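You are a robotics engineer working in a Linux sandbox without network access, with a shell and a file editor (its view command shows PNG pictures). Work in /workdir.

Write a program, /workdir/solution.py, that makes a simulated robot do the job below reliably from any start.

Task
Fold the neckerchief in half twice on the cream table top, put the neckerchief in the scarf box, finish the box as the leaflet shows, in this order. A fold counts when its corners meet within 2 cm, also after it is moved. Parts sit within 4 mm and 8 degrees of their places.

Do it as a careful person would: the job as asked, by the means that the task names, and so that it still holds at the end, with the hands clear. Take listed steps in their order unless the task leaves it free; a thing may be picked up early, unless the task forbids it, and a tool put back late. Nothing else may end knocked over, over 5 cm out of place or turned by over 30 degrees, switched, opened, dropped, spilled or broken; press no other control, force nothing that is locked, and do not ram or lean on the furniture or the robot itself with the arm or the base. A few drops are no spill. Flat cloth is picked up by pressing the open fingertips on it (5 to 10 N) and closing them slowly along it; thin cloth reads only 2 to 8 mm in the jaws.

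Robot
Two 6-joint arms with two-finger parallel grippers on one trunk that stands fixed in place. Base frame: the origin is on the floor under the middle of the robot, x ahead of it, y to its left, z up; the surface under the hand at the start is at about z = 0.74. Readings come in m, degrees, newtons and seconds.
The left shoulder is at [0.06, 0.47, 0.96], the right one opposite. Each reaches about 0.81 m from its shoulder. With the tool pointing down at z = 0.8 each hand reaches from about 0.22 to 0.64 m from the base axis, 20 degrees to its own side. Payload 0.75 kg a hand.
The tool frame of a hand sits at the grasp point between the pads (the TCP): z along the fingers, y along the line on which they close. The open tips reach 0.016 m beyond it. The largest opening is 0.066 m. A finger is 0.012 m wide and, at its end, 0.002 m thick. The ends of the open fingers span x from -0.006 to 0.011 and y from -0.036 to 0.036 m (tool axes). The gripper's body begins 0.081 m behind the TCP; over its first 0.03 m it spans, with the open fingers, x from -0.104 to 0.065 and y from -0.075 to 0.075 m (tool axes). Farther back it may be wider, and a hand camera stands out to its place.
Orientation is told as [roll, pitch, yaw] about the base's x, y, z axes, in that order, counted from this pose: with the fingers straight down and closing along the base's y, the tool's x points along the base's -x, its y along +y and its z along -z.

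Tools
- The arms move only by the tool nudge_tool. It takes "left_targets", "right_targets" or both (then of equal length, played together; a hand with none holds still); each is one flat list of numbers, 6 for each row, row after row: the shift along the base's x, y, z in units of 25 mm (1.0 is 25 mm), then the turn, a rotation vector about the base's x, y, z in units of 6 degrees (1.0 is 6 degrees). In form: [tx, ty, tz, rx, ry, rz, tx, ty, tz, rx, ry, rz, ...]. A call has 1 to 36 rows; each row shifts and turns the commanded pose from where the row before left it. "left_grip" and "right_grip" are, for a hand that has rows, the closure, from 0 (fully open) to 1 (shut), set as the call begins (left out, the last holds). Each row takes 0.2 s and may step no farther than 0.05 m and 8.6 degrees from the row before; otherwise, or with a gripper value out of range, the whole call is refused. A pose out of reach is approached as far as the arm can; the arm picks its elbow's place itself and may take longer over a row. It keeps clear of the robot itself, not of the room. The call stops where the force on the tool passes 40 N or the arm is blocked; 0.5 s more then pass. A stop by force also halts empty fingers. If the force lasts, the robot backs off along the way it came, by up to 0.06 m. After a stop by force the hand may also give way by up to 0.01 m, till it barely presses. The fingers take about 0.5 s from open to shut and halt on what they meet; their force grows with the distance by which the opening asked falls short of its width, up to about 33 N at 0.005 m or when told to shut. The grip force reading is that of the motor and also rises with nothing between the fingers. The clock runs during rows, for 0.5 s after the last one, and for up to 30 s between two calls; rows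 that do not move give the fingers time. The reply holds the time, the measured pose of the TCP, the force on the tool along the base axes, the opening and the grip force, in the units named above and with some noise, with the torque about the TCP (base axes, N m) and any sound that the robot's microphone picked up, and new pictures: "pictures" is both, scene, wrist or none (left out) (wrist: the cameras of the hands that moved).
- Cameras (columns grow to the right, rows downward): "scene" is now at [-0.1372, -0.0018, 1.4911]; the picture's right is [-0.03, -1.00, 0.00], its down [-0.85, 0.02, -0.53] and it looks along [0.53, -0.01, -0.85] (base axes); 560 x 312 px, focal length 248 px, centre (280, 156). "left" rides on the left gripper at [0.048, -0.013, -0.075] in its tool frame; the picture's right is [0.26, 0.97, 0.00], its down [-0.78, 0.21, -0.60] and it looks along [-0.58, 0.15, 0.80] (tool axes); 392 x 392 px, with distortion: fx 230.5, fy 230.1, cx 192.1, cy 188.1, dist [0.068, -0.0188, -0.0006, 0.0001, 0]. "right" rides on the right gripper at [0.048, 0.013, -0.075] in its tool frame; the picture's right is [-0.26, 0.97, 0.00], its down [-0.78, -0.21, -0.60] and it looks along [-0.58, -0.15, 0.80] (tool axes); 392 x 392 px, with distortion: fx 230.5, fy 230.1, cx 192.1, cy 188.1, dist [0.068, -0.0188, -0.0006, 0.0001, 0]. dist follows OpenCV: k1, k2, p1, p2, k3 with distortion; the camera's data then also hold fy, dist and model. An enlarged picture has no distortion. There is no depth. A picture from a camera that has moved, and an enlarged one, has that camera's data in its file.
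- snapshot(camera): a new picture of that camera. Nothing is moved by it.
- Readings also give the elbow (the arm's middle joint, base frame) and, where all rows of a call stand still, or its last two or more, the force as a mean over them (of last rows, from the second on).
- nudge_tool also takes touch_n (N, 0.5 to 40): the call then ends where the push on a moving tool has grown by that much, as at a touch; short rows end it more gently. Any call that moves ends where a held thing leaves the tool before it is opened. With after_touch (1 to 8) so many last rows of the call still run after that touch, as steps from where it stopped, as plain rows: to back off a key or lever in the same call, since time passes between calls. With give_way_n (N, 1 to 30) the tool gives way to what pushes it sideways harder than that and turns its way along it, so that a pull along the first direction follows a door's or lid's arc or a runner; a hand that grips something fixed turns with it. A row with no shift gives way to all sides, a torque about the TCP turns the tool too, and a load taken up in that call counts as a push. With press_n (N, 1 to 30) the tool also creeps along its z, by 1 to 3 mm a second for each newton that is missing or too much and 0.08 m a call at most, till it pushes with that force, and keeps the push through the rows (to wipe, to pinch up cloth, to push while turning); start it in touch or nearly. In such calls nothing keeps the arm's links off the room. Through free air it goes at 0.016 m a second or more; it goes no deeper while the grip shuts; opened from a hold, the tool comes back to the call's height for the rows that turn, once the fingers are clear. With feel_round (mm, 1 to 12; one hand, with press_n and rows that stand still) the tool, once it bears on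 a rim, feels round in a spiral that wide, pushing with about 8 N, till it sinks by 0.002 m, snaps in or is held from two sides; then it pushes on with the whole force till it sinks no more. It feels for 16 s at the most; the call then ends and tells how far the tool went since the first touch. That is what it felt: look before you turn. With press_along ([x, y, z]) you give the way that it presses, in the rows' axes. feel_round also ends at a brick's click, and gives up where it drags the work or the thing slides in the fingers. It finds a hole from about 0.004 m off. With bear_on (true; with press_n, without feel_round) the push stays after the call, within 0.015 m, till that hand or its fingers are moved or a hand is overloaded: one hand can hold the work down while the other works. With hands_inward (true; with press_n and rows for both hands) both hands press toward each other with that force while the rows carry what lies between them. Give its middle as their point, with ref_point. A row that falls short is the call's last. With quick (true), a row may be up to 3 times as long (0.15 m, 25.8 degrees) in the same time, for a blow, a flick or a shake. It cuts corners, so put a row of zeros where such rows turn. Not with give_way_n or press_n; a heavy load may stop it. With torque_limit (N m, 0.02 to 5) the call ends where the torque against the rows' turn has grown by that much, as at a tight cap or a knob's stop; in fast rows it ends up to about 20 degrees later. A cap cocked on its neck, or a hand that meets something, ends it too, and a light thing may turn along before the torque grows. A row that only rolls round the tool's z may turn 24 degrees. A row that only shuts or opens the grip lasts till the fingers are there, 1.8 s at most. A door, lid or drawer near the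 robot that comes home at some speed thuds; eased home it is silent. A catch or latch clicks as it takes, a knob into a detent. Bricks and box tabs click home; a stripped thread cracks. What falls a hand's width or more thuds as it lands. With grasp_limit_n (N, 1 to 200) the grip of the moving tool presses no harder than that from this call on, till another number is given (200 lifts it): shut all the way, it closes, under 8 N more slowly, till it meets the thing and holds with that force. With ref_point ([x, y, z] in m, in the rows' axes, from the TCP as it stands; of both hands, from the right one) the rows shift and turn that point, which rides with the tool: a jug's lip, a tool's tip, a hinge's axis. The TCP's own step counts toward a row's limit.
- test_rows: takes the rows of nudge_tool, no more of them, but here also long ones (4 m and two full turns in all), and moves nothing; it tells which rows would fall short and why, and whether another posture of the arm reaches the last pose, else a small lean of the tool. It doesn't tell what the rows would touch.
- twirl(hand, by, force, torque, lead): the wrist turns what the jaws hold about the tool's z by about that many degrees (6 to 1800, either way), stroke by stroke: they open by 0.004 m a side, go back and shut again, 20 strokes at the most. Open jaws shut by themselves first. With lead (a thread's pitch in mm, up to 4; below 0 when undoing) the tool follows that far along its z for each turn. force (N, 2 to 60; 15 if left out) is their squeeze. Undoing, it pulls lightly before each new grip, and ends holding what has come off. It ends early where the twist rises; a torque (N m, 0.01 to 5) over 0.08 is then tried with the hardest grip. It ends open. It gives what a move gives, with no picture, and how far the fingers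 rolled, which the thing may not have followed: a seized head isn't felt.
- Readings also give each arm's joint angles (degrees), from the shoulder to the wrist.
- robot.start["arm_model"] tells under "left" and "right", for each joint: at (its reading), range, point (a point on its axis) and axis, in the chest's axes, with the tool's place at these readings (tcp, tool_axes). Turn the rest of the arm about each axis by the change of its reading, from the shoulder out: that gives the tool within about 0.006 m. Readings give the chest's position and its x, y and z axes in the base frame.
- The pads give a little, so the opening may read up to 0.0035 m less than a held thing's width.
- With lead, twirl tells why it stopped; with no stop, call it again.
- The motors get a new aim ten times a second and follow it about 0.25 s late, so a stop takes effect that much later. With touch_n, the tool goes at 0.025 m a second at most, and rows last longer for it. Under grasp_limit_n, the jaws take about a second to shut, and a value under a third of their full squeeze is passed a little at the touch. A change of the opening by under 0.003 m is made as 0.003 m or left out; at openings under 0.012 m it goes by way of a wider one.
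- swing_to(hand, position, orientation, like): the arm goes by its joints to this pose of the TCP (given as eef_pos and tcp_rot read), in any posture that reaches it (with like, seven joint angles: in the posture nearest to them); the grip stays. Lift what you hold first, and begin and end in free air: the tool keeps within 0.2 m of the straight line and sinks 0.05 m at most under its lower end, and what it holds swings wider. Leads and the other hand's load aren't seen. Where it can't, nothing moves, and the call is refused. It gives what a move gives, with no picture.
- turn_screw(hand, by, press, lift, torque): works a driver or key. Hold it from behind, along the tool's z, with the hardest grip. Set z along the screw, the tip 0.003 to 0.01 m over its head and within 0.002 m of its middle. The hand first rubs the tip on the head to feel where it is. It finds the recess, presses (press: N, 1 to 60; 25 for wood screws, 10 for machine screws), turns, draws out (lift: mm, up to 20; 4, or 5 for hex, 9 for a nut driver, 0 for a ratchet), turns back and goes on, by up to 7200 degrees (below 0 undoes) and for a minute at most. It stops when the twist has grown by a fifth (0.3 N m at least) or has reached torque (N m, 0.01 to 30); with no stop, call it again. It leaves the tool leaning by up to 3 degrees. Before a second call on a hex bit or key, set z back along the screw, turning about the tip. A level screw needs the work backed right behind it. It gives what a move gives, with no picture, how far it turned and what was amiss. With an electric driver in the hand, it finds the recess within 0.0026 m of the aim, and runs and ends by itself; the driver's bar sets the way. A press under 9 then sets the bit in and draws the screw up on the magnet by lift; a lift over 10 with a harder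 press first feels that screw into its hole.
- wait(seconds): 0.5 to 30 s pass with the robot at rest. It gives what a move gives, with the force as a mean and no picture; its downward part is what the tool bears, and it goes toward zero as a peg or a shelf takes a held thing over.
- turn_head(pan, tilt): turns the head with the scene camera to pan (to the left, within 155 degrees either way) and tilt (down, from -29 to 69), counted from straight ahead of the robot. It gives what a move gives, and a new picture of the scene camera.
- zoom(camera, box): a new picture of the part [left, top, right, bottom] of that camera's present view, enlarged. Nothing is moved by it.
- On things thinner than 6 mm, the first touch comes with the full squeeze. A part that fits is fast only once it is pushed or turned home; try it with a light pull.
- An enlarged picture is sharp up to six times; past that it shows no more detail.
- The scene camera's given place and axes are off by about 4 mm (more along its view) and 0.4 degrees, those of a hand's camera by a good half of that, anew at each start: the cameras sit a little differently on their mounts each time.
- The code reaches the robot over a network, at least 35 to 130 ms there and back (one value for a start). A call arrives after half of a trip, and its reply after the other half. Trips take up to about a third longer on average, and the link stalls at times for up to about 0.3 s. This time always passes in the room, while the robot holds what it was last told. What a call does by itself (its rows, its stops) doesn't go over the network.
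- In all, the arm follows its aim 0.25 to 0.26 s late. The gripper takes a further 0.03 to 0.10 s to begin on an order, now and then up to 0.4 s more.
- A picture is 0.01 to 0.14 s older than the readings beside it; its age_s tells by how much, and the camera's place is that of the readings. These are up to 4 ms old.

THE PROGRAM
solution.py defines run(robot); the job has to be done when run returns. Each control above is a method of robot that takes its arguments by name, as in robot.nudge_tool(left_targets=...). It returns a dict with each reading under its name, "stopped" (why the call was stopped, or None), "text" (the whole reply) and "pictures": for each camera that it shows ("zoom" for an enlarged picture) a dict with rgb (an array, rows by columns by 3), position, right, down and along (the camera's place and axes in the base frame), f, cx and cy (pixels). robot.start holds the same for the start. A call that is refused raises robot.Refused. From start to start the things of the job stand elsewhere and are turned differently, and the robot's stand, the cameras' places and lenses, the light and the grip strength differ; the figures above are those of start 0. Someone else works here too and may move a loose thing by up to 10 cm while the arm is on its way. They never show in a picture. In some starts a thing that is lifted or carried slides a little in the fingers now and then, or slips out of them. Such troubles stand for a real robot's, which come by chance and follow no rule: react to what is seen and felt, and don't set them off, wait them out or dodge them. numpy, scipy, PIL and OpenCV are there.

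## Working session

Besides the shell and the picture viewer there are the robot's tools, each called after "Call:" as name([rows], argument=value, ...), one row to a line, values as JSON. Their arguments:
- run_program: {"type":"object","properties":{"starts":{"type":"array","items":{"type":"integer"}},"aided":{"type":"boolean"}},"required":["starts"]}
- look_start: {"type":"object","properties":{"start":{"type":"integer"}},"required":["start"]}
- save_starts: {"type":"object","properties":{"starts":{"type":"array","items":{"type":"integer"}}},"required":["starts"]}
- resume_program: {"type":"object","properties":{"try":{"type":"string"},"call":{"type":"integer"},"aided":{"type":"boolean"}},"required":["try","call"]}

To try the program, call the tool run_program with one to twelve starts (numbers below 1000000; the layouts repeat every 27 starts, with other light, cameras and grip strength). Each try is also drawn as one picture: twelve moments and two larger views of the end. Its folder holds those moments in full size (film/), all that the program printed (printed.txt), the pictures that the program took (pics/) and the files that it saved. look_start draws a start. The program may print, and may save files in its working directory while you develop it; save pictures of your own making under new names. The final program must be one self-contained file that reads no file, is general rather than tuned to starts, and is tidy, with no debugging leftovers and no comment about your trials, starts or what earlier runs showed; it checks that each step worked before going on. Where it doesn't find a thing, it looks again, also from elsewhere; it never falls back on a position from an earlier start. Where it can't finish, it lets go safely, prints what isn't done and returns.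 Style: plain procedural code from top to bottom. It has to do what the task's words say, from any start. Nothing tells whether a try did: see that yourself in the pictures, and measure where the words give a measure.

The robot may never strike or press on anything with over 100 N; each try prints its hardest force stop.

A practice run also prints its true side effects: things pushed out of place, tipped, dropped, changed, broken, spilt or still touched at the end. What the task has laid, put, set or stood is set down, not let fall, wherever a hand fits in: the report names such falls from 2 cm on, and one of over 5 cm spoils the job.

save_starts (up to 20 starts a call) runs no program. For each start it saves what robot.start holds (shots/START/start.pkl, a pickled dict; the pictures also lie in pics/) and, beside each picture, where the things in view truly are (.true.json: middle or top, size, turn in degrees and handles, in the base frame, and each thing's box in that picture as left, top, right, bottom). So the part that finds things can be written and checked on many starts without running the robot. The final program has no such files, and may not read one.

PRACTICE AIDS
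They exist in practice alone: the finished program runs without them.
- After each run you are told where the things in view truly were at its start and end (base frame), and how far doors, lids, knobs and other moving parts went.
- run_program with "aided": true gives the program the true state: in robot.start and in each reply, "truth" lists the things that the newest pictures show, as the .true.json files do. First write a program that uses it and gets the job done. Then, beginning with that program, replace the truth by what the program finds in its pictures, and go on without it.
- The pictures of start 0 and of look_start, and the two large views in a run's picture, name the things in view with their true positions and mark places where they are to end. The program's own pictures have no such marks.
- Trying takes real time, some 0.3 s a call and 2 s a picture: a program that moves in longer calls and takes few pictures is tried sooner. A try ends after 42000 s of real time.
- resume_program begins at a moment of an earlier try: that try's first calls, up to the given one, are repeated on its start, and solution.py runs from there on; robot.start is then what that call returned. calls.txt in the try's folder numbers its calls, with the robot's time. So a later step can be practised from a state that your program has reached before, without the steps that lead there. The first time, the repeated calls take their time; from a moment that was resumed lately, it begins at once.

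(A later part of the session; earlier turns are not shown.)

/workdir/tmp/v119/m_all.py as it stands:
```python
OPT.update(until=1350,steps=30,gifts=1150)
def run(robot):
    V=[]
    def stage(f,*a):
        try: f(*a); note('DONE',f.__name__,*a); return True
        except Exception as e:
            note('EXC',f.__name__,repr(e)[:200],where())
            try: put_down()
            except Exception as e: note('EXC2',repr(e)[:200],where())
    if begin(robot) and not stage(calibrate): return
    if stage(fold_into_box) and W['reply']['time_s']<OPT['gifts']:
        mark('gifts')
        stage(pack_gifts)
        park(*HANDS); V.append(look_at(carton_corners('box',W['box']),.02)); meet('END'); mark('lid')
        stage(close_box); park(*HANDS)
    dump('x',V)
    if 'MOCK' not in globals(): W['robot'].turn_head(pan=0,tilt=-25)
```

```bash
cd /workdir && cat dev/p7b_fold.py
```

```text
# ---------------------------------------------------------------- folding

MIDDLE_HOLD = np.array([CLOTH / 2, 0.014])
MIDDLE_PATCHES = [patch((CLOTH / 2 - half, CLOTH / 2 + half), (0.006, depth)) for half, depth in ((0.06, 0.15), (0.09, 0.18), (0.045, 0.21))]


def ahead():
    """How much farther off than usual the table begins."""
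    return max(W["near"] - 0.222, 0.0)


def edge_middle(plan, edge):
    """The sheet at the middle of an edge, set along it by the dots and by the stripe's length from the corners."""
    sheet, stripe = edge[3, 0], 0.0172
    middle = on_sheet(sheet, (CLOTH / 2, stripe))
    fits = [fit_print(plan, sheet, uv) for uv in MIDDLE_PATCHES]
    shifts = [0.0] + [(on_sheet(fit, (CLOTH / 2, stripe)) - middle) @ sheet[1] for fit, miss in fits if miss < 0.15]
    for first, way in ((0, 1), (6, -1)):
        if all((i, 0) in edge for i in range(first, 3, way)):
            points = [on_sheet(edge[i, 0], (NODES[i] - way * (NODES[0] - stripe) * (i == first), stripe)) for i in range(first, 3 + way, way)]
            shifts.append(way * (CLOTH / 2 - stripe - sum(map(dist, points, points[1:]))))
    note("middle", np.array(shifts) * 1000)
    return np.vstack([sheet[0] + np.median(shifts) * sheet[1], sheet[1:]])


def pinch_pair(plan, spots, exact=True):
    """Both hands pinch their spots (xy, yaw, lean), after a close look."""
    hover(spots)
    seen = {hand: close_look(hand, plan, spot[0]) for hand, spot in spots.items()}
    return all(xy is not None for xy in seen.values()) and pinch({hand: (seen[hand], *spots[hand][1:]) for hand in spots}, 0.0, exact)


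def far_corners_open(plan, edges):
    """Whether the red hem runs unbroken round both far corners. One that is tucked under stays so through all the folding."""
    uv = np.moveaxis(np.mgrid[-0.02:0.056:0.0005, -0.02:0.056:0.0005], 0, -1)
    for sheet in sorted((edge[min(edge, key=sum)] for edge in edges), key=lambda sheet: -sheet[0, 0])[:2]:
        red = plan_sample(plan, plan["red"], on_sheet(sheet, uv)) > 0.5
        parts = cv2.connectedComponents(cv2.erode(red.astype(np.uint8), cv2.getStructuringElement(cv2.MORPH_ELLIPSE, (5, 5))))[1]
        if not np.intersect1d(parts[-1, :72], parts[:72, -1]).any():
            note("TUCKED", sheet[0])
            plan["bent"].append(sheet[0])
    return not plan["bent"]


def middle_spots(plan, edges):
    """Pinches (xy, yaw, lean) for both hands at the middles of two opposite edges; None if there are none."""
    choices = []
    for pair in zip(edges, edges[2:] + edges[:2]):
        if all((3, 0) in edge for edge in pair) and pair[0][3, 0][2] @ heading(-90) > 0.6:
            sheets = {hand: edge_middle(plan, edge) for hand, edge in zip(HANDS, pair)}
            spots, total = {}, 0
            for hand, sheet in sheets.items():
                xy = on_sheet(sheet, MIDDLE_HOLD)
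                cost, yaw, lean = pinch_choice(hand, xy, sheet[1], bearing(sheet[2]))
                spots[hand], total = (xy, yaw, lean), total + cost
            choices.append((total, spots))
    cost, spots = min(choices, key=lambda choice: choice[0], default=(np.inf, None))
    return spots if cost < 4 else None


def bar_poses(grips, x, y, height, line, rolls, toes=(0, 0)):
    """The hands' poses at the ends of a fold that runs from the right hand to the left one in the direction `line`.

    grips: each hand's distance from the fold's middle and its yaw from `line`.
    rolls: the hands' turns about the fold; toes: their leans toward its middle.
    """
    poses = {}
    for hand, roll, toe in zip(HANDS, np.broadcast_to(rolls, 2), toes):
        half, yaw = grips[hand]
        point = above(np.array([x, y]) + SIDE[hand] * half * heading(line), height)
        R = turn(np.append(-np.radians(roll) * heading(line), 0)) @ tool_pose(point, line + yaw, -SIDE[hand] * toe, line)[:3, :3]
        poses[hand] = frame(point - TIP * R[:, 2], R)
    return poses


def fold_pose(xy, height, line, roll, toe):
    """The right hand's pose on a fold that it holds alone."""
    return bar_poses(dict.fromkeys(HANDS, (0.0, 180)), *xy, height, line, roll, (0, toe))["right"]


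def carry_bar(grips, path, step=0.03, **options):
    """Takes the fold through (x, y, height, line, rolls, toes); tells whether it has got there and is still held."""
    poses = [bar_poses(grips, *point) for point in path]
    glide({hand: [both[hand] for both in poses] for hand in HANDS}, step, **options)
    note("bar", [((pose(hand) - poses[-1][hand])[:3, 3] * 1000).round() for hand in HANDS], [opening(hand) for hand in HANDS])
    return holds_cloth(*HANDS) and all(gap(pose(hand), poses[-1][hand])[0] < 0.04 for hand in HANDS)


def lay_bar(grips, path, tag):
    """Lets the cloth hang still at the path's first point, then lays it down briskly, so that its hems do not tuck under."""
    if not carry_bar(grips, path[:1], rest=8):
        return False
    oc("hang" + tag)
    mark("hang" + tag)
    return carry_bar(grips, path[1:], 0.145, swivel=22.0, quick=True, rest=1)


def leave_fold(*hands):
    still(hands, 3, dict.fromkeys(hands, 0.02))
    glide({hand: [shifted(pose(hand), -0.03 * pose(hand)[:3, 2]), shifted(pose(hand), -0.05 * pose(hand)[:3, 2] + 0.04 * UP)]
           for hand in hands}, step=0.012)


FIRST_LAY = [(0.59, 0.185, 95), (0.51, 0.165, 100), (0.435, 0.13, 95), (0.393, 0.09, 78), (0.373, 0.055, 60), (0.361, 0.03, 46),
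             (0.355, 0.016, 36)]


def first_fold(plan, spots):
    """Lifts the cloth by the middles of two edges, so that it hangs double, and lays it down toward the robot."""
    if not pinch_pair(plan, spots):
        return False
    left, right = (spots[hand][0] for hand in HANDS)
    middle, line = (left + right) / 2, wrap(bearing(left - right) - 90) + 90
    grips = {hand: (0.182, 180 * round((yaw - line) / 180)) for hand, (_, yaw, _) in spots.items()}
    low, high = free_lane(0.23)
    out, y = ahead(), max(np.clip(high, -0.075, -0.045), low - 0.025)
    lay = [(x + out, y, height, 90, roll, (-5, -5)) for x, height, roll in FIRST_LAY]
    if not carry_bar(grips, [(*middle, 0.12, line, 0), (*middle, 0.24, line, 10), (0.48 + out, y, 0.25, 90, 24), (0.55 + out, y, 0.24, 90, 70), lay[0]]):
        return False
    if not lay_bar(grips, lay, "A"):
        return False
    carry_bar(grips, [(0.32 + out, y, 0.014, 90, 18), (0.262 + out, y, 0.014, 90, 0)], 0.015)
    meet("laidA")
    leave_fold(*HANDS)
    return True


def cloth_ends(plan, start, way):
    """How far the cloth goes on from a point in this way."""
    steps = np.arange(0, 0.25, 0.001)
    inside = plan_sample(plan, cloth_outline(plan)[1], start + steps[:, None] * unit(way))
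    return float(steps[np.argmax(np.r_[inside[:-1], 0] < 0.5)])


def lower_edge(hand, xy, way):
    """How far from xy the cloth ends in this way, between the hand's fingers."""
    plan, steps = cloth_plan(hand_view(hand), xy - 0.06, xy + 0.06, cell=0.001), np.arange(-0.02, 0.03, 0.0005)
    points = xy + steps[:, None, None] * way + np.linspace(-0.018, 0.018, 37)[:, None] * [-way[1], way[0]]
    return float(steps[plan_sample(plan, plan["red"], points).mean(1) > 0.5].max(initial=steps[0]))


FIRM = 0.00165                              # jaws that read less have only the very hem, and not evenly


def pinch_step(plan, rim, out):
    """The right hand pinches both layers at their open edge. On two free layers it would take only the upper one.

    So the leaning tips stand on the strip by which the lower layer juts out, and its ridge lifts the upper one into the pads.
    """
    yaw, aim = bearing(out), 0.008
    lean = next((lean for lean in (30, 34, 38) if reaches("right", tool_pose(above(rim + out * 0.02, 0.0), yaw, lean))), 42)
    hover({"right": (rim, yaw, lean)})
    xy = close_look("right", plan, rim)
    if xy is None:
        return False
    for _ in range(3):
        press_on({"right": (xy + aim * out, yaw, lean)}, 0.005)
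        tip, seen = apply(pose("right"), [0.0095, 0, TIP])[:2], close_look("right", plan, rim, 0.05)
        xy = xy if seen is None else xy + out * ((seen - xy) @ out)
        beyond, room = (tip - xy) @ out, lower_edge("right", tip, out)
        dump("step", (hand_view("right"), xy, out))
        note("step", (beyond + room) * 1000, np.array([beyond, room]) * 1000)
        if room > -0.0007 and -0.003 < beyond < 0.006:
            gather(["right"])
            dump("drawn", see_cloth()["view"]); meet("drawn")  # DEV
            return opening("right") > FIRM
        aim += np.clip(min(0.001 - beyond, room - 0.0015), -0.005, 0.005)
    return False


SECOND_LAY = [(0.605, 0.212, 76), (0.49, 0.172, 70), (0.39, 0.077, 52), (0.34, 0.032, 38), (0.32, 0.018, 30)]
TRAIL = 0.14                                # the square swings round behind a hand like a trailer of this length


def second_fold(plan, rim, spine, out):
    """Lifts the doubled cloth by the middles of its open edge and of its fold, and lays it down again."""
    if not pinch_step(plan, rim, out):
        return False
    yaw, aside = bearing(out), 41 + 250 * rim[1]
    glide({"right": [fold_pose(tips("right")[:2], 0.016, yaw + 180, aside, 8)]}, step=0.01, rest=1)
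    xy = spine + out * ((tips("right")[:2] - spine) @ out - (CLOTH / 2 - 0.012))
    lean = next((lean for lean in (0, 4) if reaches("left", tool_pose(above(xy, 0.0), yaw, lean))), 8)
    hover({"left": (xy, yaw, lean)}, 0.1)
    dump("close_left", (hand_view("left"), plan["view"], xy))
    note("spine", lower_edge("left", xy, -out) * 1000)
    xy -= out * np.clip(lower_edge("left", xy, -out) - 0.009, -0.012, 0.008)     # fingers that reach over the fold take both layers
    press_on({"left": (xy - 0.003 * heading(outward("left", xy)), yaw, lean)}, 0.002)     # pressing, the arm creeps outward
    dump("spine", (hand_view("left"), xy, out))
    gather(["left"])
    if opening("left") < 0.0027:            # they have only the fold itself: once more, farther in on the ridge that now stands
        lift(["left"], 0.007)
        still(["left"], 2, {"left": 0.02})
        glide({"left": [shifted(pose("left"), np.r_[0.013 * out, -0.002])]}, step=0.005)
        dump("regrip", (hand_view("left"), xy, out))
        still(["left"], 1, {"left": 0})
        note("pinched", (tips("left") - above(xy, 0)) * 1000, opening("left"))
    length = dist(tips("left")[:2], tips("right")[:2])
    note("length", length)
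    mark("heldB")
    grips = dict.fromkeys(HANDS, (length / 2, 180))
    if not (holds_cloth(*HANDS) and turn_bar(grips, aside) and lay_bar(grips, second_lay(), "B")):
        return False
    meet("laidB")
    mark("laidB")
    leave_square()
    return True


def second_lay():
    y = min(max(free_lane(0.305)[0], 0.0), free_lane(0.135)[1])
    return [(x + ahead(), y, height, 93, roll, (12, 12)) for x, height, roll in SECOND_LAY]


def turn_bar(grips, aside):
    """Lifts a fold that runs away from the robot and turns it crosswise. The right wrist can follow only if it is bent over."""
    middle = (tips("left") + tips("right"))[:2] / 2
    lift(HANDS, 0.04)
    if not carry_bar(grips, [(*(middle + [0.005, 0.01]), 0.13, 180, (-5, aside + 10), (4, 8)),
                             (*(middle + [0.02, 0.025]), 0.22, 170, (0, aside + 15), (5, 10)), (0.42, 0.0, 0.24, 140, (40, 60), (14, 10))]):
        return False
    cross_wrist("right", -16)
    x, y, _, *grip = second_lay()[0]
    return carry_bar(grips, [(0.48, y / 2, 0.245, 100, 68, (14, 8)), (x, y, 0.235, *grip)])


def leave_square():
    """Lets go of the square. The left hand first draws it round by its closed corner, till the last fold faces the box."""
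    leave_fold("right")
    park("right")
    meet("right off")
    xy, trailing, path = tips("left")[:2], -42.0, []
    twist = yaw_of("left") - trailing
    glide({"left": [tool_pose(above(xy, 0.02), trailing + twist)]}, swivel=3.5)
    while trailing < 53:
        xy = xy - 0.012 * heading(trailing + 78)
        trailing += np.degrees(0.012 / TRAIL)
        path.append((*xy, 0.02, trailing + twist))
    haul({"left": path})
    leave_fold("left")


SCOOP_SPAN = 0.036


def scoop_pose(xy, way, lean):
    """The pose in which the lower fingertip stands on the table at xy and points this way."""
    T = tool_pose(above(xy, 0.0), way - 90, lean, way)
    return shifted(T, (SCOOP_SPAN / 2 + 0.002) * T[:3, 1] * np.sign(T[2, 1]) + 0.002 * UP)


def scoop(target, inward):
    """The right hand slides one finger under the cloth as far as `target`, about in the direction `inward`, and shuts."""
    blocks = blocks_but("cloth")
    for lean, way in ((lean, inward + by) for lean in (45, 40, 35, 30) for by in (0, -10, 10, -20, 20, -30, 30)):
        over = tool_pose(above(target - 0.02 * heading(way), 0.1), way - 90, 20, way)
        start, end = scoop_pose(target - 0.044 * heading(way), way, lean), scoop_pose(target, way, lean)
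        if (way - outward("right", target) > 22 and clearance(gripper_points(start, SCOOP_SPAN), blocks) > 0.011
                and reaches("right", over) and reaches("right", over, shifted(start, UP * 0.06), start, end, margin=-0.1)):
            break
    else:
        raise Trouble("the folded neckerchief cannot be reached")
    swing({"right": over}, grips={"right": SCOOP_SPAN}, quick=True)
    come_down({"right": start}, SCOOP_SPAN)
    still(["right"], 6, press_n=3, press_along=[0, 0, -1])
    note("scoop", target, inward, way, lean, (pose("right") - start)[:3, 3] * 1000)
    peek("scoop", ["right"])
    step = np.r_[(end - pose("right"))[:2, 3] / 16, 0, 0, 0, 0]
    nudge({"right": [step] * 16 + [np.zeros(6)] * 2}, press_n=3, press_along=[0, 0, -1])
    note("slid", (pose("right") - end)[:3, 3] * 1000)
    peek("slid", ["right"])
    still(["right"], 10, {"right": 0}, press_n=3, press_along=[0, 0, -1], grasp_limit_n=8)
    note("scooped", opening("right"))
    if opening("right") > JAMMED:
        still(["right"], 2, {"right": SCOOP_SPAN})
        glide({"right": [shifted(start, UP * 0.006)]}, step=0.008)
        return False
    lift(["right"], 0.02)
    note("raised", opening("right"))
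    return holds_cloth("right")


BOX_WAY = [(0.04, 0.1), (0.04, -0.045), (-0.088, -0.072)]       # this and the next are in the box's frame
COMPARTMENT, COMPARTMENT_HALF, BOX_FLOOR = np.array([-0.029, 0.0]), 0.123, 0.004


def overhang(plan, corner, way, across):
    """How far lower layers jut out in this way at a corner of the upper one."""
    outline = plan["low"] + cloth_outline(plan)[0] * plan["cell"] - corner
    outline = outline[(abs(outline @ unit(across)) < 0.03) & (outline @ unit(way) > -0.03)]
    return float(np.percentile(outline @ unit(way), 90)) if len(outline) else np.inf


def edge_heights(hand, corner, along, inward):
    """How high the cloth stands at an open corner, and at the fold in which the edge that runs `along` from it ends.

    The hand's camera looks across the cloth from low down, so that it has that edge against the table.
    """
    way, xy = bearing(-inward) - 7 * SIDE[hand], corner + 0.09 * unit(along) + 0.17 * unit(inward)
    swing({hand: tool_pose(above(xy, 0.12), way, 30)}, grips={hand: JAWS}, quick=True)
    glide({hand: [tool_pose(above(xy, 0.072), way, 55)]}, swivel=4.0, rest=2, pictures="wrist")
    view, steps, heights = hand_view(hand), np.arange(-0.01, 0.21, 0.002), np.arange(0, 0.06, 0.0005)
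    points = np.array([above(corner + step * unit(along), -0.01) for step in steps])[:, None] + heights[:, None] * UP
    tops = (heights * (sample((cloth_red(view) & (colour(view)[2] > -0.9)).astype(np.float32), project(view, points)) > 0.5)).max(1)
    base = np.percentile(tops[(steps > 0.04) & (steps < 0.12)], 25)
    dump("low", (view, corner, along, inward))
    note("LOW", np.array([tops[steps < 0.025].max() - base, tops[steps > 0.12].max() - base, base - 0.01]) * 1000)
    park(hand)
    return tops[steps < 0.025].max() - base, tops[steps > 0.12].max() - base


def corners_meet(juts, curl=0.0):
    """Whether the corners are close enough, when lower layers jut out so far and the upper corner stands so high."""
    return np.linalg.norm(np.r_[np.maximum(np.add(juts, 0.005), 0), 0.7 * curl]) < 0.0165


def share_covered(plan):
    return cloth_outline(plan)[1].sum() * (plan["cell"] / CLOTH) ** 2


def square_in_box():
    """Of a cloth that lies well folded at the box: the shift that would centre it, and its turn from the walls. Otherwise None."""
    view = look_at(carton_corners("box", W["box"]), 0.02)
    plan = cloth_plan(view, W["box"][:2] - [0.2, 0.2], W["box"][:2] + [0.16, 0.22], BOX_FLOOR + 0.003)
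    dump("boxed", view)
    sheets = flat_part(plan, [sheet for sheet, _ in find_corners(plan, 0.5)])
    if (0, 0) not in sheets or len(sheets) < 3 or share_covered(plan) > 0.32:
        return None
    corner, u, v = sheets[0, 0]
    juts = overhang(plan, corner, -u, v), overhang(plan, corner, -v, u)
    sheet = sheets.get((1, 1), sheets[0, 0])
    shift = apply(flat_frame(W["box"]), [*COMPARTMENT, 0])[:2] - on_sheet(sheet, (CLOTH / 4, CLOTH / 4))
    turned = wrap(bearing(sheet[1] + sheet[2]) - 45 - W["box"][2], 90)
    note("IN BOX", np.array(juts) * 1000, len(sheets), share_covered(plan), shift * 1000, turned)
    return (shift, turned) if corners_meet(juts) else None


def draw_into_box(trailing):
    """The right hand draws the square, whose middle lies in the direction `trailing` from it, over the box's wall.

    It never pushes the cloth, and the last stretch, across the compartment, turns the square in line with the walls.
    """
    box, xy = flat_frame(W["box"]), tips("right")[:2]
    twist, path = yaw_of("right") - trailing, []
    goals = apply(box, np.c_[BOX_WAY, np.zeros(len(BOX_WAY))])[:, :2]
    for goal in goals:
        while dist(xy, goal) > 0.008 and len(path) < 120:
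            turned = np.clip(wrap(bearing(xy - goal) - trailing), -75, 75)
            xy = xy - 0.01 * heading(trailing + turned)
            trailing += np.degrees(0.01 / TRAIL * np.sin(np.radians(turned)))
            to_wall = apply(np.linalg.inv(box), [*xy, 0])[1] - SHAPES["box"][0][1]
            height = min(np.interp(to_wall, (0.03, 0.13), (0.075, 0.03)), np.interp(dist(xy, goals[-1]), (0, 0.15), (0.028, 0.075)))
            yaw = np.clip(trailing + twist, *outward("right", xy) + np.array([-155, 155]))
            path.append((*xy, height, yaw))
    path = leaning_poses("right", path[1::2] + path[-1:])
    note("draw", len(path), trailing)
    for part in (path[:1], path[1:]):
        glide({"right": part}, step=0.021, rest=1)
        if not holds_cloth("right") or gap(pose("right"), part[-1])[0] > 0.03:
            return False
    square = square_in_box()
    shift = 0.01 * unit(goals[-1] - goals[-2]) if square is None else square[0]
    xy = np.clip(apply(np.linalg.inv(box), [*(tips("right")[:2] + shift), 0])[:2], (-0.115, -0.098), (0.0, 0.0))
    glide({"right": [tool_pose(above(apply(box, [*xy, 0]), 0.022), yaw)]}, step=0.01, rest=1)
    still(["right"], 3, {"right": 0.02})
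    lift(["right"], 0.08)
    return True
```

```bash
cd /workdir && cat dev/p7c_job.py dev/m_all.py dev/p8_dev.py
```

```text
# ---------------------------------------------------------------- the neckerchief, from the heap into the box

def edge_pair(corners):
    """Pinches (xy, yaw, lean) for both hands at the two ends of one edge, and the way in which the cloth lies from it;
    None if there are none."""
    ways, best = [way for sheet in corners for way in (sheet, flipped(sheet))], (20.0, None)
    for left, right in ((left, right) for left in ways for right in ways if left[0, 1] > right[0, 1]):
        way = unit(right[0] - left[0])
        if 0.3 < dist(left[0], right[0]) < 0.41 and left[2] @ right[2] > 0.5 and min(left[1] @ way, -right[1] @ way) > 0.8:
            spots, total = {}, 4 * (1 + way[1])
            for hand, sheet in zip(HANDS, (left, right)):
                xy = on_sheet(sheet, CORNER_HOLD)
                cost, yaw, lean = pinch_choice(hand, xy, sheet[1], wrap(bearing(sheet[1]) - 90, 180))
                spots[hand], total = (xy, yaw, lean), total + cost
            best = min(best, (total, (spots, left[2])), key=lambda choice: choice[0])
    return best[1]


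def spread_by_edge(plan, spots, inward):
    if not pinch_pair(plan, spots, False):
        return False
    line = bearing(spots["left"][0] - spots["right"][0])
    yaws = {hand: 180 * round((yaw + 90 - line) / 180) for hand, (_, yaw, _) in spots.items()}
    half = hang_taut(yaws, 0.338)
    return half is not None and lay_flat(half, yaws, inward @ heading(line - 90) > 0)


def spread_from_heap(plan, failures):
    """Each hand turns so that the edge between them runs straight. Which edge that is at the older hold shows in the length:
    a pinch gathers up some of the edge along which it closes."""
    holds = hang_by_two_corners(plan, failures)
    if holds is None:
        return False
    kept, last = holds

    def yaws(sense):
        return {hold["hand"]: hold["twist"] - SIDE[hold["hand"]] * 90 + 45 * way for hold, way in ((kept, sense), (last, last["sense"]))}
    sense, longer = SIDE[kept["hand"]], 0.035 * last["across"]
    half = hang_taut(yaws(sense), 0.35 + longer)
    if half is not None and kept["sense"] * np.sign(0.324 + longer - 2 * half) != sense:
        sense = -sense
        half = hang_taut(yaws(sense), 0.35 + longer)
    note("SENSE", kept["hand"], sense * SIDE[kept["hand"]], last["sense"] * SIDE[last["hand"]], last["across"], yaws(sense))
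    return half is not None and lay_flat(half, yaws(sense), True)


def cloth_astray():
    """Whether much of the cloth lies on the box or the lid, or away from the middle of the table."""
    cartons = np.vstack([carton_blocks(name) for name in SHAPES])
    return len(W["cloth"]) > 0 and np.mean([abs(xy[1] - cloth_middle()) > 0.3 or xy[0] > 0.7 or clearance([above(xy, 0.0)], cartons) < 0
                                            for xy in W["cloth"]]) > 0.3


def fetch_cloth(attempt):
    """Pinches the cloth where it lies, clear of the box's walls, and lifts it to the middle of the table."""
    middle, box = np.median(W["cloth"], axis=0), flat_frame(W["box"])
    hand = "right" if middle[1] < cloth_middle() else "left"
    in_box = np.abs(apply(np.linalg.inv(box), np.c_[W["cloth"], np.zeros(len(W["cloth"]))])[:, :2] - [-0.029, 0]).max(1) < 0.085
    for k in np.argsort(np.linalg.norm(W["cloth"] - middle, axis=1))[attempt % 3:]:
        xy, way = W["cloth"][k], W["box"][2] + 45 * (attempt % 4 // 2) + 90 * (attempt % 2)
        cost, yaw, lean = (0, wrap(way, 180), 0) if in_box[k] and hand == "right" else pinch_choice(hand, xy, heading(way))
        if cost < 3:
            hover({hand: (xy, yaw, lean)})
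            way = [(*xy, 0.25, yaw), (*(xy + unit(shoulder(hand)[:2] - xy) * 0.05), 0.42, yaw),
                   (0.36, cloth_middle() + SIDE[hand] * 0.1, 0.4, outward(hand, (0.36, 0)))]
            return pinch({hand: (xy, yaw, lean)}, 0.005, False) and haul({hand: way})
    return False


def fold_point(plan, sheets, i):
    """Where the i-th line of nodes goes round the fold, and how much longer the print makes the half under it."""
    j = max(j for k, j in sheets if k == i and j < 3)
    inner = on_sheet(sheets[i, j], NODES[[i, j]])
    rest = cloth_ends(plan, inner, sheets[i, j][2])
    point = inner + unit(sheets[i, j][2]) * rest
    return point, CLOTH - NODES[j] - rest - dist(point, on_sheet(sheets[i, 0], (NODES[i], 0)))


def lower_stripe_shows(plan, corner, u, v):
    """Whether white shows outside the upper layer's stripe at a corner, which is then short or tucked in."""
    uv, inner = patch((-0.015, 0.024), (-0.015, 0.024)), cv2.erode(cloth_outline(plan)[1], np.ones((5, 5)))
    return plan_sample(plan, plan["ink"] * inner, corner + uv[uv.min(1) < 0.008] @ [u, v]).max() > 0.55


def read_fold(plan, edges):
    """Of a cloth that is well folded once: the middles of its open edge and of its fold, and the way from the fold to
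    that edge. Otherwise None."""
    needed = (0, 0), (3, 0), (6, 0), (3, 1)
    edge = next((edge for edge in edges if all(node in edge for node in needed) and edge[3, 0][2][0] < -0.9), None)
    if edge is None or not 0.45 < share_covered(plan) < 0.58:
        return None
    ends = [(i, on_sheet(edge[i, 0], (u, 0)), way * edge[i, 0][1], edge[i, 0][2]) for i, u, way in ((0, 0, 1), (6, CLOTH, -1))]
    aside = 0                               # toward the middle of the lower layer
    for i, corner, u, v in ends:
        step, shear, longer = overhang(plan, corner, -v, u), overhang(plan, corner, -u, v), fold_point(plan, edge, i)[1]
        note("ONCE", np.array([step, shear, longer, lower_stripe_shows(plan, corner, u, v) / 1000]) * 1000)
        if lower_stripe_shows(plan, corner, u, v) or not (-0.008 < step < 0.013 and shear < 0.01 and -0.005 < longer < 0.026):
            plan["bent"].append(corner)
            return None
        aside -= 0.4 * shear * u
    for hand, (_, corner, u, v) in zip(HANDS, sorted(ends, key=lambda end: end[1][1])):
        if edge_heights(hand, corner, v, u)[0] > 0.0078:    # a corner that curls up would tuck in, or stand off
            plan["bent"].append(corner)
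            return None
    sheet = edge_middle(plan, edge)
    middle = on_sheet(sheet, (CLOTH / 2 + aside @ sheet[1], 0))
    return middle, fold_point(plan, edge, 3)[0], heading(bearing(sheet[1] * np.sign(sheet[1][1])) - 90)


def read_square(plan, sheets):
    """Of a cloth that is well folded twice: its sheets, told so that v runs toward the last fold. Otherwise None.

    The lowest corner is hidden. It is short of the others if the first fold stands up as a loop, which narrows the square.
    """
    if not all(node in sheets for node in ((0, 0), (0, 1), (1, 0), (1, 1))) or not 0.21 < share_covered(plan) < 0.31:
        return None
    turned = {(j, i): flipped(sheet) for (i, j), sheet in sheets.items()}
    sheets, turned = sorted((sheets, turned), key=lambda told: -np.linalg.det(told[1, 1][1:]))
    corner, u, v = sheets[0, 0]
    juts = overhang(plan, corner, -u, v), overhang(plan, corner, -v, u)
    longer = fold_point(plan, sheets, 1)[1], fold_point(plan, turned, 1)[1]
    note("TWICE", np.array([*juts, *longer]) * 1000, share_covered(plan))
    if not (corners_meet(juts) and juts[1] < 0.007 and -0.015 < longer[0] < 0.022 and -0.014 < longer[1] < 0.02):
        if abs(wrap(bearing(-v) - 85)) < 15: edge_heights("right", corner, u, v)  # DEV
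        return None
    curl, loop = edge_heights("right", corner, u, v)
    return sheets if corners_meet(juts, curl) and curl < 0.007 and loop < 0.022 else None


def box_square(plan, sheets, attempt):
    """Takes the square next to its closed corner, which stands a little off the table, and draws it into the box."""
    sheet = sheets.get((2, 2), sheets[1, 1])
    inner = on_sheet(sheet, (CLOTH / 2 - (0.031, 0.019, 0.049)[attempt % 3], 0.15))
    target = inner + unit(sheet[2]) * (cloth_ends(plan, inner, sheet[2]) - 0.014)
    box = locate_carton("box")[0]
    W["box"] = W["box"] if box is None else box
    return scoop(target, bearing(-sheet[2]) - 15) and draw_into_box(bearing(on_sheet(sheet, (CLOTH / 4, CLOTH / 4)) - target))


def cloth_boxed():
    """Whether the cloth lies folded in its compartment."""
    inside = [clearance([above(xy, 0.0)], carton_blocks("box")) < 0 for xy in W["cloth"]]
    square = square_in_box() if np.sum(inside) > 0.6 * len(inside) else None
    if square is None:
        return False
    meet("BOXED")
    shift, turned = square
    return CLOTH / 4 * abs(heading(turned)).sum() + abs(shift @ flat_frame(W["box"])[:2, :2]).max() < COMPARTMENT_HALF + 0.035


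def next_step(done, failures):
    """Looks at the cloth and gives what comes next for it: a function and its arguments.

    `done` lists the earlier steps, of which the last so many were failures.
    """
    def fresh(step, times=2):
        return done[-times:] != [step] * times
    if cloth_astray():
        return fetch_cloth, done.count(fetch_cloth)
    plan = see_cloth()
    corners = [sheet for sheet, _ in find_corners(plan, 0.4)]
    edges = by_edges(flat_part(plan, corners))
    note("NODES", len(corners), len(edges[0]))
    true_state(plan)  # DEV
    square = read_square(plan, edges[0]) if fresh(box_square, 4) else None
    if square is not None:
        return box_square, plan, square, done.count(box_square)
    fold = read_fold(plan, edges) if fresh(second_fold) else None
    if fold is not None:
        return second_fold, plan, *fold
    spots = middle_spots(plan, edges) if fresh(first_fold) and len(edges[0]) >= 35 and far_corners_open(plan, edges) else None
    if spots is not None:
        return first_fold, plan, spots
    pair = edge_pair(corners) if fresh(spread_by_edge) and share_covered(plan) > 0.62 and not plan["bent"] else None
    if pair is not None:
        return spread_by_edge, plan, *pair
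    return spread_from_heap, plan, failures


PATIENCE = 6500                             # seconds after which no more folding is begun


def fold_into_box():
    """Spreads and folds the cloth, anew whenever a fold is not good enough, till it lies folded in the box."""
    done, failures = [], 0
    while W["reply"]["time_s"] < PATIENCE and failures < 16:
        try:
            clear_the_table()
            mark("look")
            if cloth_boxed():
                return
            step, *arguments = next_step(done, failures)
            if W["reply"]["time_s"] > OPT["until"]: break  # DEV
            if step is box_square and W["reply"]["time_s"] < OPT["box"]: note("STEP", "GOOD"); step, arguments = spread_from_heap, [arguments[0], 0]  # DEV
            done.append(step)
            note("STEP", step.__name__)
            failures = 0 if step(*arguments) else failures + 1
        except (Trouble, W["robot"].Refused) as trouble:
            note("TROUBLE", trouble, where())
            failures += 1
            unload()
        put_down()
    raise Trouble("the neckerchief is not folded and in the box")
OPT.update(until=1350,box=1000,gifts=0)
def run(robot):
    V=[]
    def stage(f,*a):
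        try: f(*a); note('DONE',f.__name__,*a); return True
        except Exception as e:
            note('EXC',f.__name__,repr(e)[:200],where())
            try: put_down()
            except Exception as e: note('EXC2',repr(e)[:200],where())
    if begin(robot) and not stage(calibrate): return
    if stage(fold_into_box) and W['reply']['time_s']<OPT['gifts']:
        mark('gifts')
        stage(pack_gifts)
        park(*HANDS); V.append(look_at(carton_corners('box',W['box']),.02)); meet('END'); mark('lid')
        stage(close_box); park(*HANDS)
    dump('x',V)
    if 'MOCK' not in globals(): W['robot'].turn_head(pan=0,tilt=-25)


# ======== development only
import pickle, base64, zlib, time
np.set_printoptions(precision=3, suppress=True, linewidth=200)
LOG = open("log.txt", "w")
CALLS = [0]; CPU = [0]
def note(*a):
    print("%.0f #%d" % (W["reply"]["time_s"], CALLS[0]), *a, file=LOG, flush=True)
class Tap:
    def __init__(self, robot): self._r = robot; self.start = robot.start; self.Refused = robot.Refused
    def __getattr__(self, name):
        def call(**kw):
            cpu = time.process_time() - CPU[0]; r = getattr(self._r, name)(**kw); CALLS[0] += 1; CPU[0] = time.process_time()
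            if kw.get('quick'): note('quick rows', len(kw.get('left_targets', kw.get('right_targets'))) // 6, 'took %.2f cpu %.2f' % (r['time_s'] - W['reply']['time_s'], cpu))
            if r.get("truth"):
                for t in r["truth"]: TRUTH[t["name"] + ("" if "centre" in t else " top")] = t
            if r.get("stopped") and "as much as was asked" not in r["stopped"] or "short" in r["text"]:
                note("!!", name, r.get("stopped"), [l for l in r["text"].split("\n") if "short" in l])
            for l in r["text"].split("\n"):
                if "sound" in l or "hear" in l: note("~~", l)
            return r
        return call
TRUTH = {}
def mark(name):
    if "MOCK" in globals(): return
    pickle.dump(({k: v for k, v in W.items() if k != "robot" and isinstance(k, str)}, CALLS[0]), open("mark_%03d_%s.pkl" % (CALLS[0], name), "wb"))
    note("MARK", name, CALLS[0])
def dump(name, obj):
    pickle.dump((obj, {k: v for k, v in W.items() if k != "robot" and isinstance(k, str)}, dict(TRUTH)), open("%03d_%s.pkl" % (CALLS[0], name), "wb"))
def begin(robot):
    if STATE:
        st = robot.start
        key = min(STATE, key=lambda k: abs(k[-1] - st.get("time_s", k[-1])) + (np.abs(np.array(k[:-1]) - st["left_joint angles"]).sum() if "left_joint angles" in st else 0))
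        state, n = pickle.loads(zlib.decompress(base64.b64decode(STATE[key])))
        W.update(state); W["robot"] = Tap(robot); CALLS[0] = n; W["reply"]["pictures"] = {}
        if "left_eef_pos" in robot.start: W["reply"] = robot.start
        note("resumed", n, list(st)[:6]); look()
        return False
    W.update(robot=Tap(robot), reply=robot.start, table=0.74, scene={"mount": np.eye(4)})
    load_arms(robot.start)
    return True
def oc(tag=''):
    look()
    if 'neckerchief' not in TRUTH: return None
    t=TRUTH['neckerchief']; note(tag,np.array(t['own_corners']).ravel(),t['lies_open']); return np.array(t['own_corners'])
def st(tag,h):
    r=W['reply']; note(tag,tips(h),r[h+'_ft_force'],r[h+'_grip_width'],r[h+'_gripper_force'])
PEEK=[0]
def peek(tag,hands):
    if PEEK[0]:
        for h in hands: dump("peek_%s_%s"%(tag,h),hand_view(h))
def meet(tag):
    c=oc(tag)
    if c is not None:
        d=sorted((round(1000*dist(c[i],c[j])),i,j) for i in range(4) for j in range(i)); note(tag,'MEET',d[:2],'max',d[-1][0])
    return c
OFFSET={'left':0,'right':0}
def hanging(tag):
    c=oc()
    if c is None: return
    for h in HANDS:
        t=tips(h); k=np.argsort(abs(c[:,1]-t[1]))[:2]; note(tag,h,k,[(c[i]-t)*1000 for i in sorted(k)])
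OPT={}
import os
def pick(options):
    k=len(os.listdir('/workdir/runs')); note('PICK',k,options[k%len(options)]); return options[k%len(options)]
C0=[None]
def drawn(tag):
    c=oc()
    if c is not None and C0[0] is not None: note('DRAWN',tag,((c-C0[0])[:,1]*1000).round())
SHOTS=[]
def where():
    import traceback, sys
    return '<'.join(f.name for f in traceback.extract_tb(sys.exc_info()[2])[::-1])
def true_state(plan):
    c=meet('STATE'); dump('state',plan['view'])
    if c is None: return 'open'
    d=sorted(dist(c[i],c[j]) for i in range(4) for j in range(i))
    if d[-1]<.02: return 'twice'
    o=TRUTH['neckerchief']['lies_open']
    if d[1]<.02 and .34<d[2] and d[-1]<.42 and .42<o<.58: return 'once'
    return 'open'
```

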